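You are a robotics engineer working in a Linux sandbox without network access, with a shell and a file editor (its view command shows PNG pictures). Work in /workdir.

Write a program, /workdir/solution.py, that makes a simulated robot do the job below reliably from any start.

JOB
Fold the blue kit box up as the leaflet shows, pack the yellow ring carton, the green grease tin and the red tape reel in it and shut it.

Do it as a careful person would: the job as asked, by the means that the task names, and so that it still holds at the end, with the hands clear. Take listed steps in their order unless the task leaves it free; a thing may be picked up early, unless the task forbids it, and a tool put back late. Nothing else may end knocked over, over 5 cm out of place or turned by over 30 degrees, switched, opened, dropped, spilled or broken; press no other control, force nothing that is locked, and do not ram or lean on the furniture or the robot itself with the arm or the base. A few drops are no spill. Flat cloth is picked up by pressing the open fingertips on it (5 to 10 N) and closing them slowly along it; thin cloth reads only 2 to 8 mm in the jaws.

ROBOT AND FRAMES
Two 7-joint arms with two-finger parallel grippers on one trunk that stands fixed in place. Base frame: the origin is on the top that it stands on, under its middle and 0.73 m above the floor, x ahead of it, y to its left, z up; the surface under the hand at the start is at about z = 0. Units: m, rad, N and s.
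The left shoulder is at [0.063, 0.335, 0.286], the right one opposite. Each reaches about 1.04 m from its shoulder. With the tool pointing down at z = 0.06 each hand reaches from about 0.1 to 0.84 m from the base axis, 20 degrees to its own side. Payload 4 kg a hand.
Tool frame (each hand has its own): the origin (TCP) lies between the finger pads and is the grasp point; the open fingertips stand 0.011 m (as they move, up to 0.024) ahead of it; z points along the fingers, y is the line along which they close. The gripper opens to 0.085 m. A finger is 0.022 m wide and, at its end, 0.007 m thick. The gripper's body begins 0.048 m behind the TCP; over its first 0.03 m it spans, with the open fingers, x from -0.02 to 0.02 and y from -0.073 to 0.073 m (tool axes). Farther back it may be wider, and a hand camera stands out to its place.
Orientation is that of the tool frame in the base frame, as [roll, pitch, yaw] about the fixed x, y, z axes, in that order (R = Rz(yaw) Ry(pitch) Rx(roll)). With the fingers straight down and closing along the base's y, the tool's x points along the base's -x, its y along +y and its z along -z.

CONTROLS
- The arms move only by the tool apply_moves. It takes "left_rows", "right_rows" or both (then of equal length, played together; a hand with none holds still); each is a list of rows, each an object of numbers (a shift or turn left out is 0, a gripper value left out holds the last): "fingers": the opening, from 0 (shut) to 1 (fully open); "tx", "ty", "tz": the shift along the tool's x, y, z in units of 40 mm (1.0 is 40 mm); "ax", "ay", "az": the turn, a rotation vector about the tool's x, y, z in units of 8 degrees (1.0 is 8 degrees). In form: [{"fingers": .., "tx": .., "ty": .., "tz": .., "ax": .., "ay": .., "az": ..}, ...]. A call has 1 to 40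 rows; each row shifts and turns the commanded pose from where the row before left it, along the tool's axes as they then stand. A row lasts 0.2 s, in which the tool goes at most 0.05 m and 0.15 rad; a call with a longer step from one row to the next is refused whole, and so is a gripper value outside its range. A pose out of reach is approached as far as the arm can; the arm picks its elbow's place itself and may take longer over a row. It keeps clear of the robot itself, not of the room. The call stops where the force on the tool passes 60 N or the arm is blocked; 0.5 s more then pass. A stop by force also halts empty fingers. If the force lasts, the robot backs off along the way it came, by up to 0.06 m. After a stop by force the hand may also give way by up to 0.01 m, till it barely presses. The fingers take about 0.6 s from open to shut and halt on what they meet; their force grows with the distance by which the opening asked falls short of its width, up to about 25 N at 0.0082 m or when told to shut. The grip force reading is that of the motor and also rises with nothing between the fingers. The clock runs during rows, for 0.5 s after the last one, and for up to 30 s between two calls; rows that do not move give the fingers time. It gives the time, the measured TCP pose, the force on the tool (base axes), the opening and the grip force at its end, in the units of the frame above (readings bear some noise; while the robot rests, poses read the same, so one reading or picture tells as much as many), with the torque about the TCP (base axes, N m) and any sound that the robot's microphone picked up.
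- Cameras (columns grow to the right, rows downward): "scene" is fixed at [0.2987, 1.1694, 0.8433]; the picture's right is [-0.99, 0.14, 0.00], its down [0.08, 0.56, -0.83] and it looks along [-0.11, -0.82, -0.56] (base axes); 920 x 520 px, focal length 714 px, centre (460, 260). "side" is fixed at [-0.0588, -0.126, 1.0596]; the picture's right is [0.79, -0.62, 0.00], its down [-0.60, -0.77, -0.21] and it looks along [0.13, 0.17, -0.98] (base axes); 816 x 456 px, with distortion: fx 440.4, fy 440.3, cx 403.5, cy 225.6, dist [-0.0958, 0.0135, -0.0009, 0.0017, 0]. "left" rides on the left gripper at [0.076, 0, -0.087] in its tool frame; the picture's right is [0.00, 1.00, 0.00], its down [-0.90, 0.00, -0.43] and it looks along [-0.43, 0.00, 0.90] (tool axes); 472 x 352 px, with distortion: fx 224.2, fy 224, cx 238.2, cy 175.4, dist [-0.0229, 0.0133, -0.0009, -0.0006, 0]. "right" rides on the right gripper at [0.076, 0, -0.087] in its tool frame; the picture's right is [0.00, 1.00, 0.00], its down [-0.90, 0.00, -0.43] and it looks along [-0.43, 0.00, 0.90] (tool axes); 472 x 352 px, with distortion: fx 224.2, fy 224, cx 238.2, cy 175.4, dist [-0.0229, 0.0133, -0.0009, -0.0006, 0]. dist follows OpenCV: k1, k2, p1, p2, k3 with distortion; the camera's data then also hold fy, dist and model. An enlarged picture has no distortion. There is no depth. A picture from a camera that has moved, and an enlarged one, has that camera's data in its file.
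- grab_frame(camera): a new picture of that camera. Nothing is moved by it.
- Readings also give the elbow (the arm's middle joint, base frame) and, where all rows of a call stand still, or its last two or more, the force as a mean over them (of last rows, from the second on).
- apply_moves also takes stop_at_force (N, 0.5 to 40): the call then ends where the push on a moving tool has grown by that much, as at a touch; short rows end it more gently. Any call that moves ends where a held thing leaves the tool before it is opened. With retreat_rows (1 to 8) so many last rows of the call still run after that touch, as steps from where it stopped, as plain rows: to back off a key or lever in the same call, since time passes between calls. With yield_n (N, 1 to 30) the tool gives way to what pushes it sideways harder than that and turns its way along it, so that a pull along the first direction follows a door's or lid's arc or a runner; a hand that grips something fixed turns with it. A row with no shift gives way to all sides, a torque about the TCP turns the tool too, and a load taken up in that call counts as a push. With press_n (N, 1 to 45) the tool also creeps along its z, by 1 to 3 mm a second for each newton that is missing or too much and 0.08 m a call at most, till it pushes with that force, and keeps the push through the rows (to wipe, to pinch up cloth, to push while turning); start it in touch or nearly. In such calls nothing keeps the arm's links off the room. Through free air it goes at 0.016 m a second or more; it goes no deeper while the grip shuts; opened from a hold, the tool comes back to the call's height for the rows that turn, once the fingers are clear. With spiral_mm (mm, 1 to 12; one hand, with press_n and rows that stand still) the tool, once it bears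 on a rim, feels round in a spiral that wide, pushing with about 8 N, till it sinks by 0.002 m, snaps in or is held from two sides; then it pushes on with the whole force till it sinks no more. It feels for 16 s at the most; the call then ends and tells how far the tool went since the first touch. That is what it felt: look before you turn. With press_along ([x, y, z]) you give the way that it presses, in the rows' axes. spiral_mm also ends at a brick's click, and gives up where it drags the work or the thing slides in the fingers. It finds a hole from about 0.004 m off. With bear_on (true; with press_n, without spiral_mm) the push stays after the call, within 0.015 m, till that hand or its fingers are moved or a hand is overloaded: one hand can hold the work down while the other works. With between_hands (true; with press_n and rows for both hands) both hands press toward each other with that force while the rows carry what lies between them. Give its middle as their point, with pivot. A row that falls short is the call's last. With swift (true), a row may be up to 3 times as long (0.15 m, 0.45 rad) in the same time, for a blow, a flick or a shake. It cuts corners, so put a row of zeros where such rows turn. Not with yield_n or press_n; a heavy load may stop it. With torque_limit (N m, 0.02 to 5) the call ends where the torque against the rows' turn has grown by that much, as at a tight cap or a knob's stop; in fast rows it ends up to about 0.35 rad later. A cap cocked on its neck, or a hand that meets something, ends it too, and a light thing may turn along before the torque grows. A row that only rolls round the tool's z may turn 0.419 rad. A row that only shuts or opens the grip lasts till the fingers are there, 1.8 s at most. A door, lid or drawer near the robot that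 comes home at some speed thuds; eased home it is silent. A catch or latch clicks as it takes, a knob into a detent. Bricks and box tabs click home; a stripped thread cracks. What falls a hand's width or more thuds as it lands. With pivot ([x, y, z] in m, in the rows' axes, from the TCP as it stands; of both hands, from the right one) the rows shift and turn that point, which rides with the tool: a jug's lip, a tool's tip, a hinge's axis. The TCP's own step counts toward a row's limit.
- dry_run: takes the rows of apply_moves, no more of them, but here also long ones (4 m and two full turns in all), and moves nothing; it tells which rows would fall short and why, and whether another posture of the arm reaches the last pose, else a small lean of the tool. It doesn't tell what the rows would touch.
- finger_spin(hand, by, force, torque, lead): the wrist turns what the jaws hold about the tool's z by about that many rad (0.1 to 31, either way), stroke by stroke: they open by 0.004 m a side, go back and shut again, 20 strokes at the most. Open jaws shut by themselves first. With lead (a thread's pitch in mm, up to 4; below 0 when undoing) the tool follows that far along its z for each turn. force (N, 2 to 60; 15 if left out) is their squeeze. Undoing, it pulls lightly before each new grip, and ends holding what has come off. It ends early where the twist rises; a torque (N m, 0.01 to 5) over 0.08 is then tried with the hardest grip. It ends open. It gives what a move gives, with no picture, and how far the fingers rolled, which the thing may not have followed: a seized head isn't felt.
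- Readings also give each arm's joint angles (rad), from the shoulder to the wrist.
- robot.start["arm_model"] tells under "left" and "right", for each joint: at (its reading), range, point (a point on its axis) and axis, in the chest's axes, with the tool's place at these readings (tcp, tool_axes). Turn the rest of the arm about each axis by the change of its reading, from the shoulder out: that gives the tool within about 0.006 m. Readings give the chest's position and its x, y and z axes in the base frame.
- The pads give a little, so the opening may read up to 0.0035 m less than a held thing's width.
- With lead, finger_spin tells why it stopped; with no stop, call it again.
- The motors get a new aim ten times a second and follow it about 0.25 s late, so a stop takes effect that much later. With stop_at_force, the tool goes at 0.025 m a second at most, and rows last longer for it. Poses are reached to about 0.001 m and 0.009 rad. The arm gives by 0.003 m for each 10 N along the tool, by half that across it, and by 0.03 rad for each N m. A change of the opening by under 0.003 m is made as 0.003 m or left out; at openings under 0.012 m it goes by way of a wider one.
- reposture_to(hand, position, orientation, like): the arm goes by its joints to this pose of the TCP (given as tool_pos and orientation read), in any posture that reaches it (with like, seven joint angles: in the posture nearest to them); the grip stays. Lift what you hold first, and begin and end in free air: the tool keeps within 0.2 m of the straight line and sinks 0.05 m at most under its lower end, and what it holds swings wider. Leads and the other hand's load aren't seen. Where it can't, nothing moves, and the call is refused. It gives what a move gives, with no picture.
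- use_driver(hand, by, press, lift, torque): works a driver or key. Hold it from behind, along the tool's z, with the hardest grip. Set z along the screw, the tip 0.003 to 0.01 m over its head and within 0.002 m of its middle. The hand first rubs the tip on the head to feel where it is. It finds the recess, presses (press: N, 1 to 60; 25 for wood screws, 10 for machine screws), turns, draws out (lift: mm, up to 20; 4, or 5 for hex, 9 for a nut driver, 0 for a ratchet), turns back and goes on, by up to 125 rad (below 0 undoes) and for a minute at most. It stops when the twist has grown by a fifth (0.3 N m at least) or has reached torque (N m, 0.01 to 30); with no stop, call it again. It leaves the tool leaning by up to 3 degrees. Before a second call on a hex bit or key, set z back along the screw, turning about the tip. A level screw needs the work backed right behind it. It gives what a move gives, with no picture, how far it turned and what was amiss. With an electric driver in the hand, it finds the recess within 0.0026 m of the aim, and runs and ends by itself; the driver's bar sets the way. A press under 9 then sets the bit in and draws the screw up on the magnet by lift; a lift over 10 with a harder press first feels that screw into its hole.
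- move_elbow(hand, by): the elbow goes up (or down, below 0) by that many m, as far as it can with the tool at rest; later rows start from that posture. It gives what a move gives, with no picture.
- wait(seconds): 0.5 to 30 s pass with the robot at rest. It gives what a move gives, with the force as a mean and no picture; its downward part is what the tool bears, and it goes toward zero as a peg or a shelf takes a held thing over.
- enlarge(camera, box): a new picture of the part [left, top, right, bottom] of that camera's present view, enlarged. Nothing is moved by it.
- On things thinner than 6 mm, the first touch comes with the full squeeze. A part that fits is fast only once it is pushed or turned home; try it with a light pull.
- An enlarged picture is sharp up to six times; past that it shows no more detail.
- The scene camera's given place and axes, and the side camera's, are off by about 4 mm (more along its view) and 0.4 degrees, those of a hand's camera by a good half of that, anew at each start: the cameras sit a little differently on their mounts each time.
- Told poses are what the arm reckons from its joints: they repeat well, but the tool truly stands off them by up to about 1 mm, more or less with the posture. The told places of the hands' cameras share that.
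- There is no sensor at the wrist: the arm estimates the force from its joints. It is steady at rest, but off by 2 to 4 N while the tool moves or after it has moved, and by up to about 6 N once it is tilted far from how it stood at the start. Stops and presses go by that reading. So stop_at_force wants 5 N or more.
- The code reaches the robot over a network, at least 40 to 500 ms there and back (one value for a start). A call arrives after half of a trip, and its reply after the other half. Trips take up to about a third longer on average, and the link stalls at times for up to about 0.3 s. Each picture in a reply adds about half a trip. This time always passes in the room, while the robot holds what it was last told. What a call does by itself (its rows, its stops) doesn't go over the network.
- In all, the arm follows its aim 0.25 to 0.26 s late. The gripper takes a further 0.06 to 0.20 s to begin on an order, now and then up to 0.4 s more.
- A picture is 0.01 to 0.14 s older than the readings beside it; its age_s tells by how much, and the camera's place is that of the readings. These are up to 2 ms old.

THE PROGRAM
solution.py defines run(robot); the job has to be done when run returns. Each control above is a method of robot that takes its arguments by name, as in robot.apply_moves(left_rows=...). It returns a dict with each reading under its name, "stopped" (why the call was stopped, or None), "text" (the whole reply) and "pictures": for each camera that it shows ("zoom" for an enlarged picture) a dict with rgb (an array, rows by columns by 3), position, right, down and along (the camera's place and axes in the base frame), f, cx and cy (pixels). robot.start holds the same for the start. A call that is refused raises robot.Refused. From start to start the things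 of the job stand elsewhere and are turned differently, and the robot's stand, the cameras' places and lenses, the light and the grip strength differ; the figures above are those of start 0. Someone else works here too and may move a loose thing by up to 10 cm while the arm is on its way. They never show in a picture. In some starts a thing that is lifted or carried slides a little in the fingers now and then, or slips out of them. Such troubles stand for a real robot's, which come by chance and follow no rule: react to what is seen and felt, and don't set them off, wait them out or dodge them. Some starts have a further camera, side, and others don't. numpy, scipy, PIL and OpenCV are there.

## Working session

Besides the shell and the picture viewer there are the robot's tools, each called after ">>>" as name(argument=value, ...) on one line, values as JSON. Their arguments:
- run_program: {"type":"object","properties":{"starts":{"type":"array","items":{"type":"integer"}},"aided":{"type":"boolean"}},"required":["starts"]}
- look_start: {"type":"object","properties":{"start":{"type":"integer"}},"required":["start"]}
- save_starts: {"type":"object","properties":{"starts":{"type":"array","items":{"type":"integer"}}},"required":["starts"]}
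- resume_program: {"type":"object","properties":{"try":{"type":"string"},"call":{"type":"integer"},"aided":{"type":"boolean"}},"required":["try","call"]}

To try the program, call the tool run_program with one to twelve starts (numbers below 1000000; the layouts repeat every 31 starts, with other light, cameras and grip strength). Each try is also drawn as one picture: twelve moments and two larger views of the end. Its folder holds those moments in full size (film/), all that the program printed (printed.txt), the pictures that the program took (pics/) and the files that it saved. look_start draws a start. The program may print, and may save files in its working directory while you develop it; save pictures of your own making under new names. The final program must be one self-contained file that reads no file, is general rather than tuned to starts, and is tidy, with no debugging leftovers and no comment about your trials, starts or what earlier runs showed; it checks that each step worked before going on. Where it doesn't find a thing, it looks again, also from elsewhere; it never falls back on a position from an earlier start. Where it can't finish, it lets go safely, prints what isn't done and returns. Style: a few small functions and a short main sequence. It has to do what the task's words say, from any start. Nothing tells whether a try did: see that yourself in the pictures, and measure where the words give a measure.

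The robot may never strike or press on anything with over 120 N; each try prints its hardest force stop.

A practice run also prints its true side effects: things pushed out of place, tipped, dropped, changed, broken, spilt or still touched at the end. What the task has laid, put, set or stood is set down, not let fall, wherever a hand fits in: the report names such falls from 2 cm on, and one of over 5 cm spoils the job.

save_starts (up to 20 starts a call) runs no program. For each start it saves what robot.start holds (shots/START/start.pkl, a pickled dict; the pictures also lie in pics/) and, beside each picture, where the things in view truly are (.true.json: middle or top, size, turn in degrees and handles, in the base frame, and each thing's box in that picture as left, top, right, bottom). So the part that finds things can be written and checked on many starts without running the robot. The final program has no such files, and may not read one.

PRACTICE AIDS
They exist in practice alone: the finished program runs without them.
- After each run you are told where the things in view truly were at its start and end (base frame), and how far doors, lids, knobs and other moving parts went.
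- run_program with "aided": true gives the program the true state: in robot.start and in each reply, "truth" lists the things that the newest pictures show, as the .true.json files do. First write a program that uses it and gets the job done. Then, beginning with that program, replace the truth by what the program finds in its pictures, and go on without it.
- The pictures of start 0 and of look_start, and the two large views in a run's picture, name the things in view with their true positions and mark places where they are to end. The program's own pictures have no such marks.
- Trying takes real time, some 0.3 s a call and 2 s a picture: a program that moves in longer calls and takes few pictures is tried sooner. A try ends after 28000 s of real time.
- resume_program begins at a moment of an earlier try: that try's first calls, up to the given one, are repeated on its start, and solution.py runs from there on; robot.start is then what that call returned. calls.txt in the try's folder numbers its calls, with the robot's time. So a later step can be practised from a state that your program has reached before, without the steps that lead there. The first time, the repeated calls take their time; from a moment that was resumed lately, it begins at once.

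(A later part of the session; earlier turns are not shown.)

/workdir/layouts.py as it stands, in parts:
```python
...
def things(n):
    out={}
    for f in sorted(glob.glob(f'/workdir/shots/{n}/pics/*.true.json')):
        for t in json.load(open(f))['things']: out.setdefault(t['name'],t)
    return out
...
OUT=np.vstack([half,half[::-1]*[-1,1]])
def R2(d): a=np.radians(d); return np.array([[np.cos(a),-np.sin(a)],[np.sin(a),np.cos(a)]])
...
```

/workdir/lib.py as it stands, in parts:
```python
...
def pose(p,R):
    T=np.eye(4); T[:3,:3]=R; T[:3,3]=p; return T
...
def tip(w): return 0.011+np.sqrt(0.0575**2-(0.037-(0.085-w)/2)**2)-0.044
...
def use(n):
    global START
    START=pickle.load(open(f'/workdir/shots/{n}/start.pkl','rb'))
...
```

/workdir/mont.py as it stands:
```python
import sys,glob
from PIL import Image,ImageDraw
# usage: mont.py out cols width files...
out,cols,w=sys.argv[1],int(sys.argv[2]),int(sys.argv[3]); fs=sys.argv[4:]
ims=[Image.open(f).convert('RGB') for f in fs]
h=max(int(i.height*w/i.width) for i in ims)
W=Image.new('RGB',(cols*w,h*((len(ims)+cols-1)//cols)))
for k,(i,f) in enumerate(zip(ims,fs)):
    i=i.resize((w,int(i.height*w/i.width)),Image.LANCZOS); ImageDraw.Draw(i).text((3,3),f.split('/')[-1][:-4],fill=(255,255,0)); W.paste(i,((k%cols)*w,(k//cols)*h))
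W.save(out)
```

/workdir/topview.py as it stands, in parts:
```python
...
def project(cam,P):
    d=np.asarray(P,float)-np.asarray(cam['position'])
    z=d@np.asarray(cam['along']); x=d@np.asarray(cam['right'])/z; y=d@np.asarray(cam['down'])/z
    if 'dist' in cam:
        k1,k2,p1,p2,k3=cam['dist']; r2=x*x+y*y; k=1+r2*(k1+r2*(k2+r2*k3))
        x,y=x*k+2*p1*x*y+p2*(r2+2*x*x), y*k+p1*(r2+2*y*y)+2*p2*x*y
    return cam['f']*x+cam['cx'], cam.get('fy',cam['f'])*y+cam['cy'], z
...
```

>>> run_program(starts=[8])

```text
start 8: the program ran to its end; ended at 35 s after 28 calls; force stops 0; side effects: none; picture: runs/053_start8/film.png
truly, at the start (base frame, m): blue kit box middle [0.214, 0.049, 0.002], turned -172.0 degrees; yellow ring carton middle [0.186, 0.325, 0.009], turned 36.0 degrees; blue kit box inside top [0.214, 0.047, 0.003], turned -172.0 degrees; green grease tin middle [0.176, -0.363, 0.009], turned 133.0 degrees; red tape reel middle [0.038, -0.222, 0.009], turned 64.0 degrees; leaflet middle [0.511, -0.101, 0.133], turned -90.0 degrees; blue kit box left lid wing middle [0.332, -0.137, 0.002], turned to 0.0 degrees (shut 90.0, open 0.0); blue kit box lid flap middle [0.253, -0.237, 0.002], turned to 0.0 degrees (shut 90.0, open 0.0); blue kit box lid middle [0.241, -0.147, 0.002], turned to 0.0 degrees (shut 90.0, open 0.0); blue kit box left front ear middle [0.3, 0.164, 0.002], turned to 0.0 degrees (shut 90.0, open 0.0); blue kit box left side middle [0.314, 0.063, 0.002], turned to 0.0 degrees (shut 90.0, open 0.0); blue kit box left back ear middle [0.327, -0.037, 0.002], turned to 0.0 degrees (shut 90.0, open 0.0); blue kit box front wall middle [0.2, 0.149, 0.002], turned to -0.0 degrees (shut 90.0, open 0.0); blue kit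 box wall top middle [0.197, 0.172, 0.002], turned to 0.0 degrees (shut 90.0, open 0.0); blue kit box inner wall middle [0.194, 0.194, 0.002], turned to 0.0 degrees (shut 90.0, open 0.0); blue kit box right lid wing middle [0.15, -0.162, 0.002], turned to 0.0 degrees (shut 90.0, open 0.0)
truly, at the end (base frame, m): blue kit box middle [0.214, 0.049, 0.002], turned -172.0 degrees; yellow ring carton middle [0.186, 0.325, 0.009], turned 36.0 degrees; blue kit box inside top [0.214, 0.047, 0.003], turned -172.0 degrees; green grease tin middle [0.176, -0.363, 0.009], turned 133.0 degrees; red tape reel middle [0.038, -0.222, 0.009], turned 64.0 degrees; blue kit box inner wall middle [0.194, 0.194, 0.002], turned to 0.0 degrees (shut 90.0, open 0.0); blue kit box wall top middle [0.197, 0.172, 0.002], turned to 0.0 degrees (shut 90.0, open 0.0); blue kit box front wall middle [0.2, 0.149, 0.002], turned to -0.0 degrees (shut 90.0, open 0.0); blue kit box left front ear middle [0.3, 0.164, 0.002], turned to 0.0 degrees (shut 90.0, open 0.0); blue kit box right front ear middle [0.1, 0.136, 0.002], turned to 0.0 degrees (shut 90.0, open 0.0); blue kit box left side middle [0.314, 0.063, 0.002], turned to 0.0 degrees (shut 90.0, open 0.0); blue kit box right side middle [0.113, 0.035, 0.002], turned to 0.0 degrees (shut 90.0, open 0.0); blue kit box back wall middle [0.228, -0.052, 0.002], turned to -0.0 degrees (shut 90.0, open 0.0); blue kit box left back ear middle [0.327, -0.037, 0.002], turned to 0.0 degrees (shut 90.0, open 0.0); blue kit box right back ear middle [0.128, -0.065, 0.002], turned to 0.0 degrees (shut 90.0, open 0.0); blue kit box lid middle [0.241, -0.147, 0.002], turned to 0.0 degrees (shut 90.0, open 0.0)
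truly, parts that move: blue kit box left lid wing turns from 90 (shut) to 0 (open) degrees: 0 at the start, 0 to 0 on the way, 0 at the end; blue kit box lid flap turns from 90 (shut) to 0 (open) degrees: 0 at the start, 0 to 0 on the way, 0 at the end; blue kit box lid turns from 90 (shut) to 0 (open) degrees: 0 at the start, 0 to 0 on the way, 0 at the end; blue kit box left front ear turns from 90 (shut) to 0 (open) degrees: 0 at the start, 0 to 0 on the way, 0 at the end; blue kit box left side turns from 90 (shut) to 0 (open) degrees: 0 at the start, 0 to 0 on the way, 0 at the end; blue kit box left back ear turns from 90 (shut) to 0 (open) degrees: 0 at the start, 0 to 0 on the way, 0 at the end; blue kit box front wall turns from 90 (shut) to 0 (open) degrees: -0 at the start, -0 to -0 on the way, -0 at the end; blue kit box wall top turns from 90 (shut) to 0 (open) degrees: 0 at the start, 0 to 0 on the way, 0 at the end
start t=0  l off 0.083 q [-0.2   0.35 -0.88  1.5   0.27  1.42  2.45] r off -0.225 q [-0.78  0.78 -1.52  1.75  0.79  1.41  2.26]
up t=1  l off 0.078 q [-0.2   0.33 -0.88  1.39  0.25  1.54  2.47] r off -0.217 q [-0.8   0.74 -1.57  1.66  0.74  1.5   2.31]
elbow t=2  l off 0.059 q [-0.08  0.29 -0.7   1.39  0.19  1.53  2.54] r off -0.217 q [-0.8   0.74 -1.57  1.66  0.74  1.5   2.31]
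time: 2.4
left_tool_pos: [0.4302, 0.1625, 0.3684]
left_orientation: [3.142, 0.0, 3.141]
left_ft_force: [-0.7, -2.1, -0.2]
left_wrist_torque: [0.2, -0.
elbow t=5  l off 0.059 q [-0.08  0.29 -0.7   1.39  0.19  1.53  2.54] r off -0.068 q [-0.47  0.32 -0.72  1.67  0.22  1.23  2.84]
time: 5.0
left_tool_pos: [0.4303, 0.1625, 0.3684]
left_orientation: [3.142, 0.0, 3.141]
left_ft_force: [-0.8, -2.2, -0.2]
left_wrist_torque: [0.2, -0.
  stopped: stopped in row 9 (right hand): the arm was blocked (upper arm on something outside); the c
moved t=8  l off 0.058 q [-0.08  0.29 -0.7   1.39  0.19  1.53  2.54] r off -0.225 q [-1.73  0.67 -1.78  1.68  0.69  1.63  3.06]
moved t=10  l off 0.153 q [-1.07  0.42 -1.58  1.8   0.43  1.36  3.06] r off -0.226 q [-1.73  0.67 -1.78  1.68  0.68  1.62  3.06]
150 t=13  l off 0.226 q [-0.86  0.72 -1.46  2.17  0.84  1.06  2.61] r off -0.226 q [-1.73  0.67 -1.78  1.68  0.68  1.62  3.06]
90 t=17  l off 0.290 q [-0.64  1.45 -2.12  2.17  1.14  1.94  3.06] r off -0.226 q [-1.73  0.67 -1.78  1.68  0.68  1.62  3.06]
0 t=18  l off 0.276 q [-0.58  1.53 -2.21  2.18  1.14  2.05  3.06] r off -0.226 q [-1.72  0.67 -1.78  1.68  0.68  1.62  3.06]
0 t=22  l off 0.276 q [-0.58  1.52 -2.2   2.18  1.14  2.05  3.06] r off -0.226 q [-1.72  0.67 -1.78  1.68  0.68  1.62  3.06]
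-90 t=24  l off 0.276 q [-0.57  1.52 -2.2   2.18  1.14  2.05  3.06] r off -0.226 q [-1.72  0.67 -1.78  1.68  0.68  1.62  3.06]
[0.25, 0.1, 0.15] t=26  l off 0.276 q [-0.58  1.53 -2.21  2.18  1.14  2.05  3.06] r off -0.226 q [-1.72  0.67 -1.78  1.68  0.68  1.62  3.06]
  stopped: stopped in row 3 (right hand): the arm was blocked (upper arm on something outside); the c
[0.22, -0.2, 0.15] t=28  l off 0.277 q [-0.7   1.52 -2.19  2.17  1.15  2.04  3.06] r off -0.225 q [-1.73  0.66 -1.8   1.7   0.67  1.61  3.04]
[0.22, -0.25, 0.1] t=32  l off 0.261 q [ 0.4   1.6  -2.06  1.86  1.46  2.05  3.06] r off -0.225 q [-1.73  0.66 -1.8   1.7   0.67  1.61  3.04]
[0.25, 0.0, 0.1] t=34  l off 0.312 q [-0.15  1.19 -2.    2.53  1.01  1.49  1.88] r off -0.226 q [-1.73  0.66 -1.8   1.7   0.67  1.61  3.04]
```

```bash
cd /workdir; cat > ov.py <<'EOF'
import pickle,sys,cv2,numpy as np
from lib import *
from topview import project
use(8)
def hand(w):
    t=tip(w); S=[]
    for s in(-1,1):
        S+=[(-.0065,s*(w/2+.0035),t-.0045,.005),(.0065,s*(w/2+.0035),t-.0045,.005),(0,s*(w/2+.004),t-.02,.011),(0,s*(w/2+.014),t-.046,.018),(0,s*(.040+w*.12),-.078,.025)]
    S+=[(0,0,-.095,.04),(0,0,-.135,.045),(.08,0,-.092,.022),(.05,0,-.11,.018),(-.045,0,-.1,.025),(.055,.02,-.16,.028),(.055,-.02,-.16,.028),(0,0,-.19,.045),(0,0,-.25,.05),(0,0,-.31,.06)]
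    return np.array(S)
out=pickle.load(open('runs/053_start8/out.pkl','rb'))
ims=[]
for i in (0,1,2,3,6,7):
    r,p=out[i]; cam=list(p.values())[0]; im=cam['rgb'].copy()
    T=pose(r['left_tool_pos'],Rot.from_euler('xyz',r['left_orientation']).as_matrix())
    S=hand(r['left_opening']); P=S[:,:3]@T[:3,:3].T+T[:3,3]
    u,v,z=project(cam,P)
    for a,b,c,rr in zip(u,v,z,S[:,3]): cv2.circle(im,(int(a),int(b)),int(cam['f']*rr/c),(255,0,0),1)
    cx=int(np.clip(u.mean(),230,im.shape[1]-230)); im=cv2.resize(im[:,cx-230:cx+230],(620,700)); ims.append(im); print(i,np.degrees(r['left_orientation']))
cv2.imwrite('v/m.png',np.vstack([np.hstack(ims[0::2]),np.hstack(ims[1::2])])[...,::-1])
EOF
python3 ov.py
```

```text
0 [-179.9087    0.      150.0004]
1 [-179.9087    0.      150.0004]
2 [-179.7942    0.2292   90.0117]
3 [-179.7942    0.2292   90.0117]
6 [179.6796   0.      85.8291]
7 [179.6796   0.      85.8291]
```

View /workdir/v/m.png

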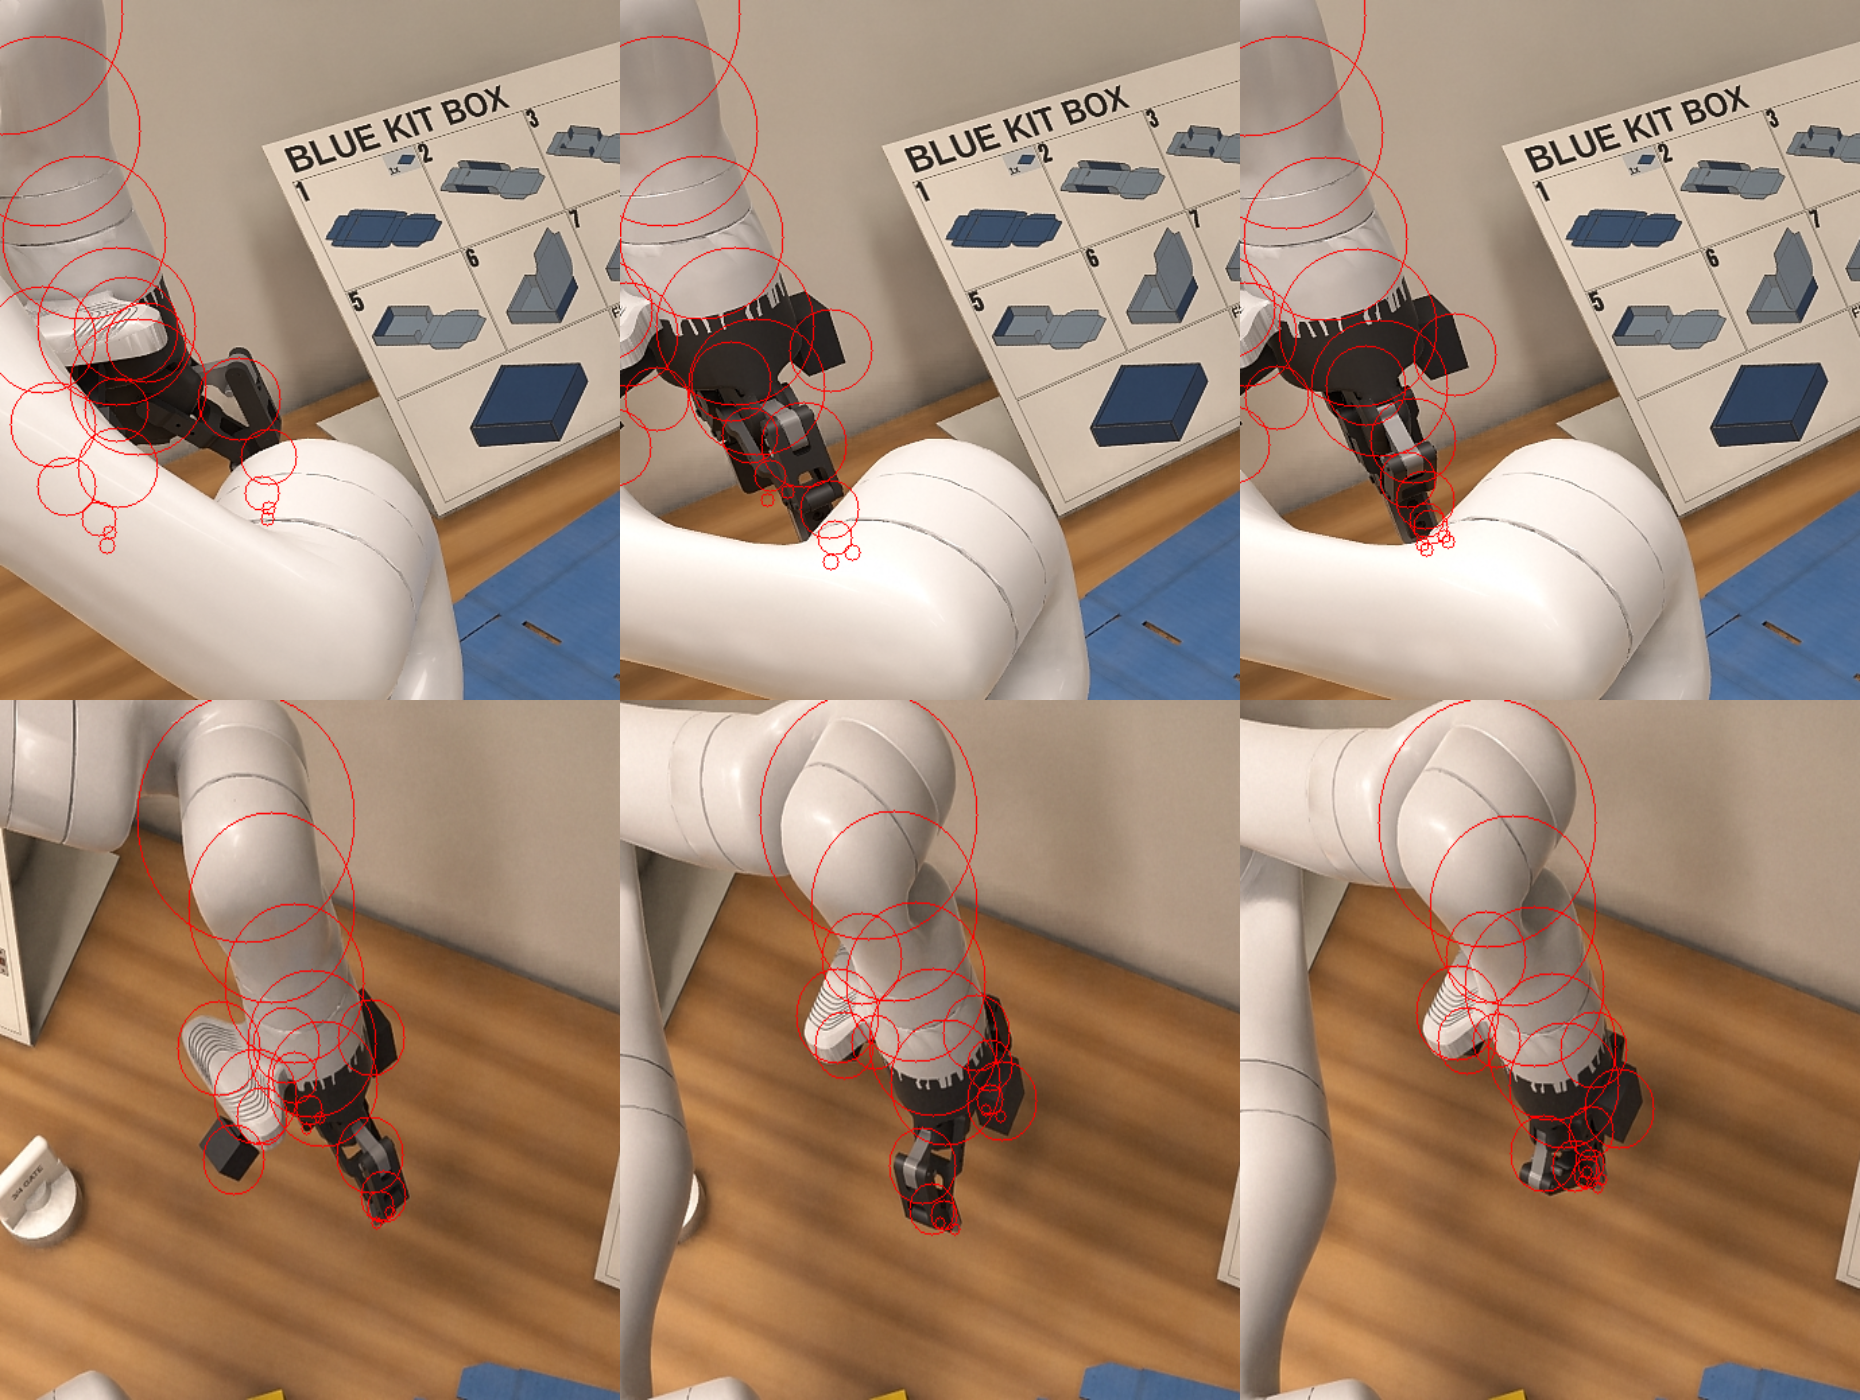

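```bash
cd /workdir; ls runs/053_start8/pics | grep png; ls runs/040_start8/pics runs/042_start8/pics runs/049_start8/pics | grep -v json | tr '\n' ' '; python3 mont.py v/m.png 2 900 runs/053_start8/pics/*left.png
```

```text
000_left.png
000_right.png
000_scene.png
000_side.png
009_zoom.png
010_zoom.png
013_zoom.png
014_zoom.png
016_zoom.png
017_zoom.png
020_zoom.png
021_zoom.png
023_zoom.png
024_zoom.png
026_left.png
029_left.png
031_left.png
034_left.png
runs/040_start8/pics: 178_zoom.png 180_zoom.png 182_zoom.png 184_zoom.png 186_zoom.png 188_zoom.png 191_zoom.png 193_zoom.png 195_zoom.png  runs/042_start8/pics: 239_zoom.png 248_zoom.png 250_zoom.png 253_zoom.png 255_zoom.png 257_zoom.png 259_zoom.png 262_zoom.png  runs/049_start8/pics: 256_zoom.png 259_zoom.png 266_zoom.png 270_zoom.png 279_zoom.png 281_zoom.png 
```

View /workdir/v/m.png

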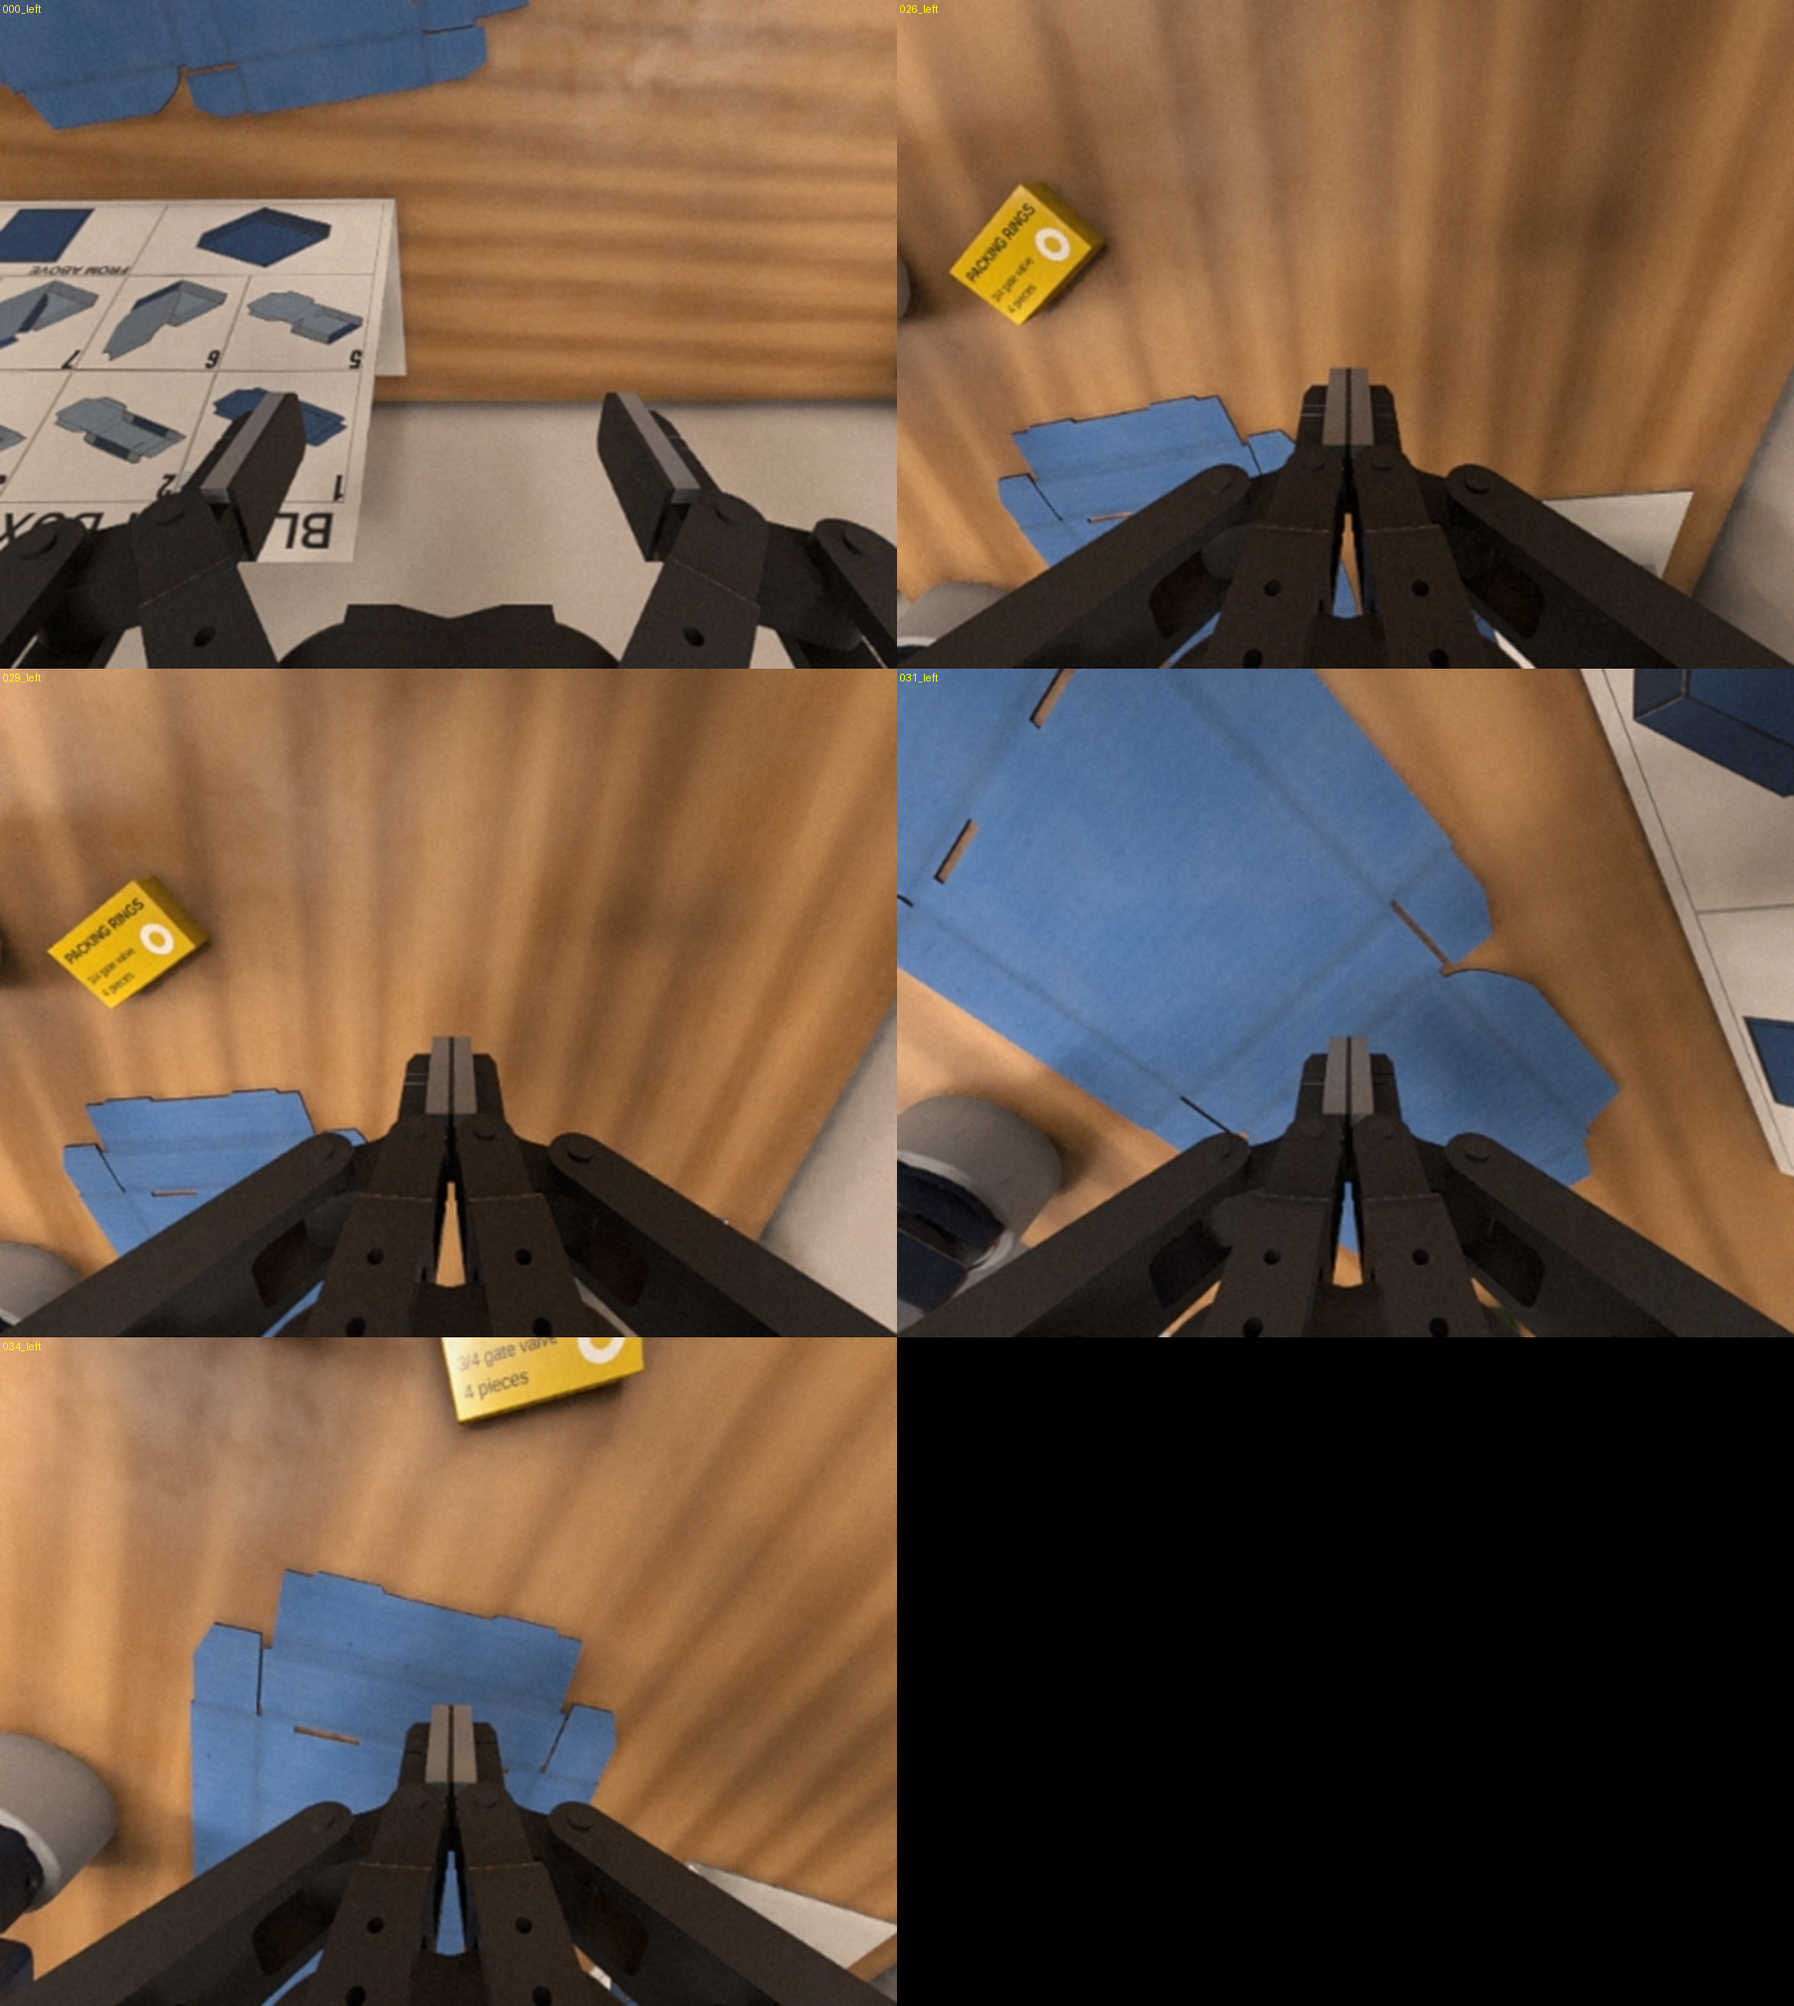

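```bash
cd /workdir; python3 mont.py v/m.png 2 900 runs/040_start8/pics/195_zoom.png runs/042_start8/pics/239_zoom.png runs/049_start8/pics/259_zoom.png runs/050_start8/pics/314_zoom.png; head -5 runs/050_start8/calls.txt | cut -c1-200; tail -2 runs/050_start8/calls.txt | cut -c1-200; ls -la --time-style=full-iso runs/053_start8 | cut -c30-
```

```text
1 1.6 s apply_moves
2 8.6 s reposture_to
3 23.8 s reposture_to
4 26.1 s apply_moves
5 27.7 s apply_moves
256 461.8 s wait
257 462.1 s enlarge

 4096 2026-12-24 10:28:04.060184416 +0000 .
 4096 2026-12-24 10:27:13.288181989 +0000 ..
  557 1970-01-01 00:00:00.000000000 +0000 calls.txt
 3811 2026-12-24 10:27:55.491834567 +0000 cmd.pkl
 4096 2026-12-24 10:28:04.052184415 +0000 film
78649 1970-01-01 00:00:00.000000000 +0000 film.png
42695 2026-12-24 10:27:56.488184054 +0000 out.pkl
 4096 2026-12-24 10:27:56.470105625 +0000 pics
 2467 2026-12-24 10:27:55.491834567 +0000 printed.txt
16467 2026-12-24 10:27:13.298525034 +0000 solution.py
```

View /workdir/v/m.png

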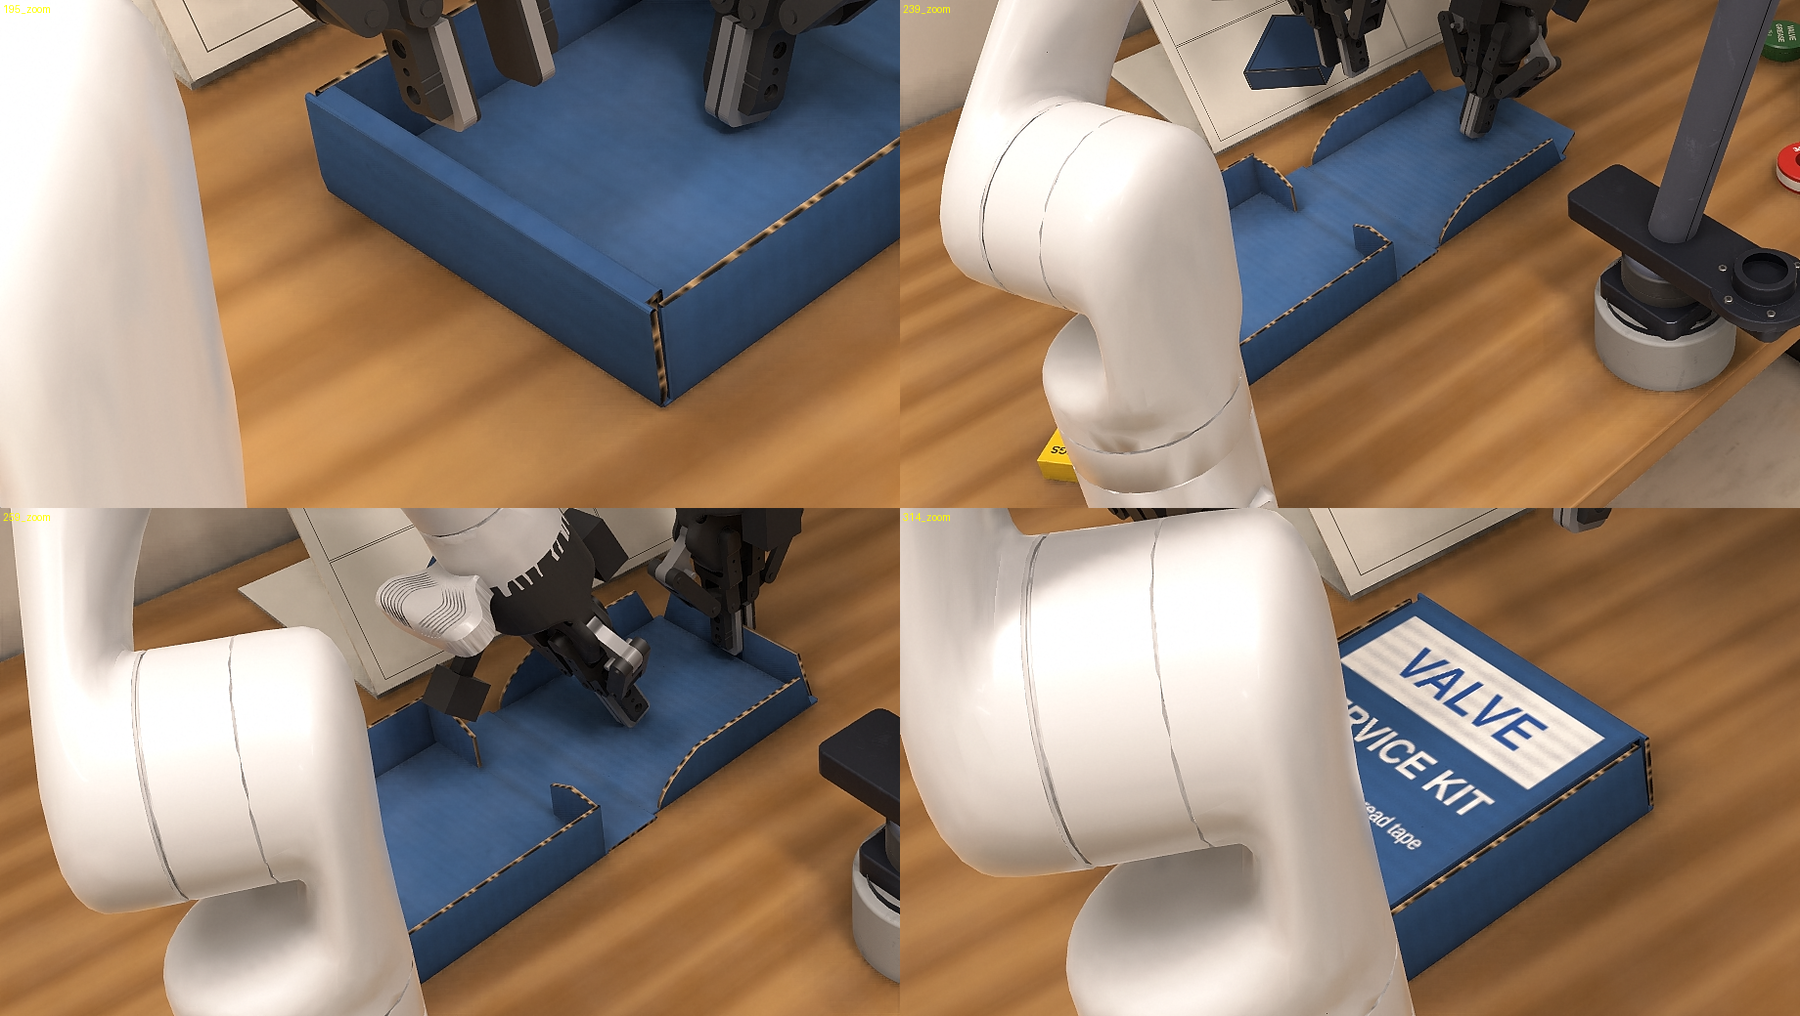

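```bash
cd /workdir; cat > col.py <<'EOF'
import pickle,numpy as np,cv2
from layouts import things,R2
from topview import project
np.set_printoptions(precision=2,suppress=True,linewidth=200)
def samp(cam,P):
    u,v,z=project(cam,P); H,W=cam['rgb'].shape[:2]; ok=(z>0)&(u>0)&(v>0)&(u<W-1)&(v<H-1)
    return cam['rgb'][v[ok].astype(int),u[ok].astype(int)].astype(float)
rng=np.random.default_rng(0)
pts={k:[] for k in('wood','blue','y','g','r','all')}
for n in range(31):
    st=pickle.load(open(f'shots/{n}/start.pkl','rb')); T=things(n); b=T['blue kit box']
    for cn,cam in st['pictures'].items():
        def loc(t,xy,z): return np.c_[xy@R2(t['yaw']).T+t['centre'][:2],np.full(len(xy),z)]
        pts['blue'].append(samp(cam,loc(b,rng.uniform(-.07,.07,(100,2)),0.003)))
        xy=rng.uniform([-.15,-.15],[.15,.3],(1000,2)); xy=xy[abs(xy[:,0])>.13]
        pts['wood'].append(samp(cam,loc(b,xy,0)))
        for k,nm,r in(('y','yellow ring carton',.017),('g','green grease tin',.015),('r','red tape reel',.017)):
            if nm in T: pts[k].append(samp(cam,loc(T[nm],rng.uniform(-r,r,(100,2)),0.018)))
        pts['all'].append(cam['rgb'].reshape(-1,3)[rng.integers(0,cam['rgb'].size//3,3000)].astype(float))
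im=np.zeros((900,1800,3),np.uint8)
for i,(k,v) in enumerate(pts.items()):
    v=np.vstack(v); x=np.log((v[:,0]+8)/(v[:,1]+8)); y=np.log((v[:,2]+8)/(v[:,1]+8))
    sub=im[(i//3)*450:(i//3+1)*450,(i%3)*600:(i%3+1)*600]
    for g in np.arange(-2,2.1,.5):
        cv2.line(sub,(int(250+g*150),0),(int(250+g*150),450),(90,90,90) if g else(200,200,200)); cv2.line(sub,(0,int(150-g*150)),(600,int(150-g*150)),(90,90,90) if g else(200,200,200))
    sub[np.clip(150-y*150,0,449).astype(int),np.clip(250+x*150,0,599).astype(int)]=np.clip(v*1.3,0,255)
cv2.imwrite('v/m.png',im[...,::-1])
EOF
python3 col.py
```

```text
(no output)
```

View /workdir/v/m.png

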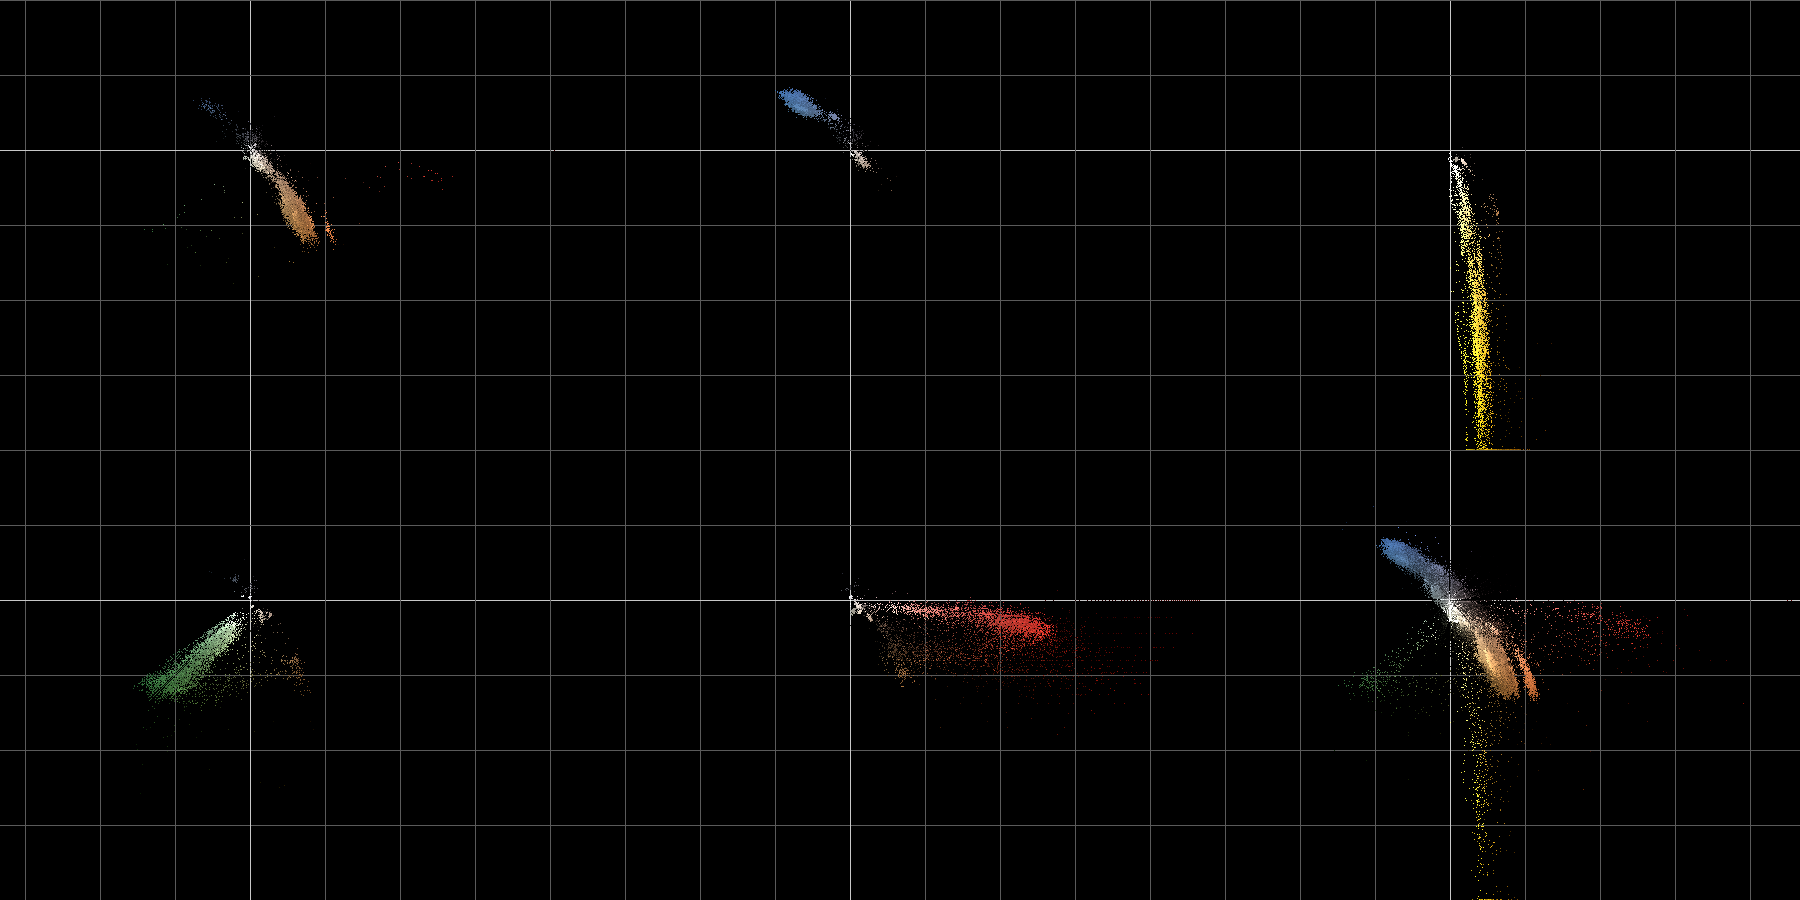

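```bash
cd /workdir; cat > map1.py <<'EOF'
import pickle,numpy as np,cv2,sys
from layouts import things,R2,OUT
from topview import project
def classes(rgb):
    l=np.log(cv2.GaussianBlur(rgb.astype(np.float32),(0,0),0.8)+8); r=l[...,0]-l[...,1]; b=l[...,2]-l[...,1]
    tint=r+0.7*b
    return dict(blue=r-b<-0.3, wood=(r-b>0.45)&(tint>-0.13)&(tint<0.25)&(l[...,0]>4.1), y=(b<-3.2*r-0.1)&(r>-0.04)&(l[...,0]>4.5), g=(r<-0.14)&(b<-0.12), r=(r>0.5)&(b>-0.4*r))
X,Y=np.meshgrid(np.arange(1.0,-0.7,-0.01),np.arange(1.1,-1.1,-0.01),indexing='ij')
ims=[]
for n in range(31):
    st=pickle.load(open(f'shots/{n}/start.pkl','rb')); im=np.zeros(X.shape+(3,),np.uint8)
    acc={}
    for cn,cam in st['pictures'].items():
        if cn in sys.argv[1:]: continue
        u,v,z=project(cam,np.stack([X,Y,0*X],-1)); d=np.stack([X,Y,0*X],-1)-cam['position']
        bad=(z<0.45*np.linalg.norm(d,axis=-1)); u[bad]=-9
        C=classes(cam['rgb']); C['seen']=C['wood']|True
        for k,m in C.items(): acc[k]=acc.get(k,0)+cv2.remap(m.astype(np.uint8),u.astype(np.float32),v.astype(np.float32),cv2.INTER_NEAREST)
    for k,c in(('seen',(70,70,70)),('blue',(60,120,255)),('wood',(190,130,70)),('y',(255,255,0)),('g',(0,255,0)),('r',(255,0,0))): im[acc[k]>0]=c
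    l=things(n).get('leaflet'); px=lambda p:np.round(np.c_[(1.1-p[:,1])*100,(1-p[:,0])*100]).astype(np.int32)
    if l: cv2.polylines(im,[px(np.array([(-.21,-.0965),(.21,-.0965),(.21,.0965),(-.21,.0965)])@R2(l['yaw']).T+l['centre'][:2])],True,(255,255,255))
    for p in px(np.array([(.06,.33),(.06,-.33),(0,0)])): cv2.circle(im,tuple(p.tolist()),5,(255,0,255),1)
    im=cv2.resize(im,None,fx=1.45,fy=1.45,interpolation=0); cv2.putText(im,str(n),(3,18),0,0.6,(255,255,255)); ims.append(im)
ims+=[ims[0]*0]*5
cv2.imwrite('v/m.png',np.vstack([np.hstack(ims[i:i+6]) for i in range(0,36,6)])[...,::-1])
EOF
python3 map1.py side
```

```text
(no output)
```

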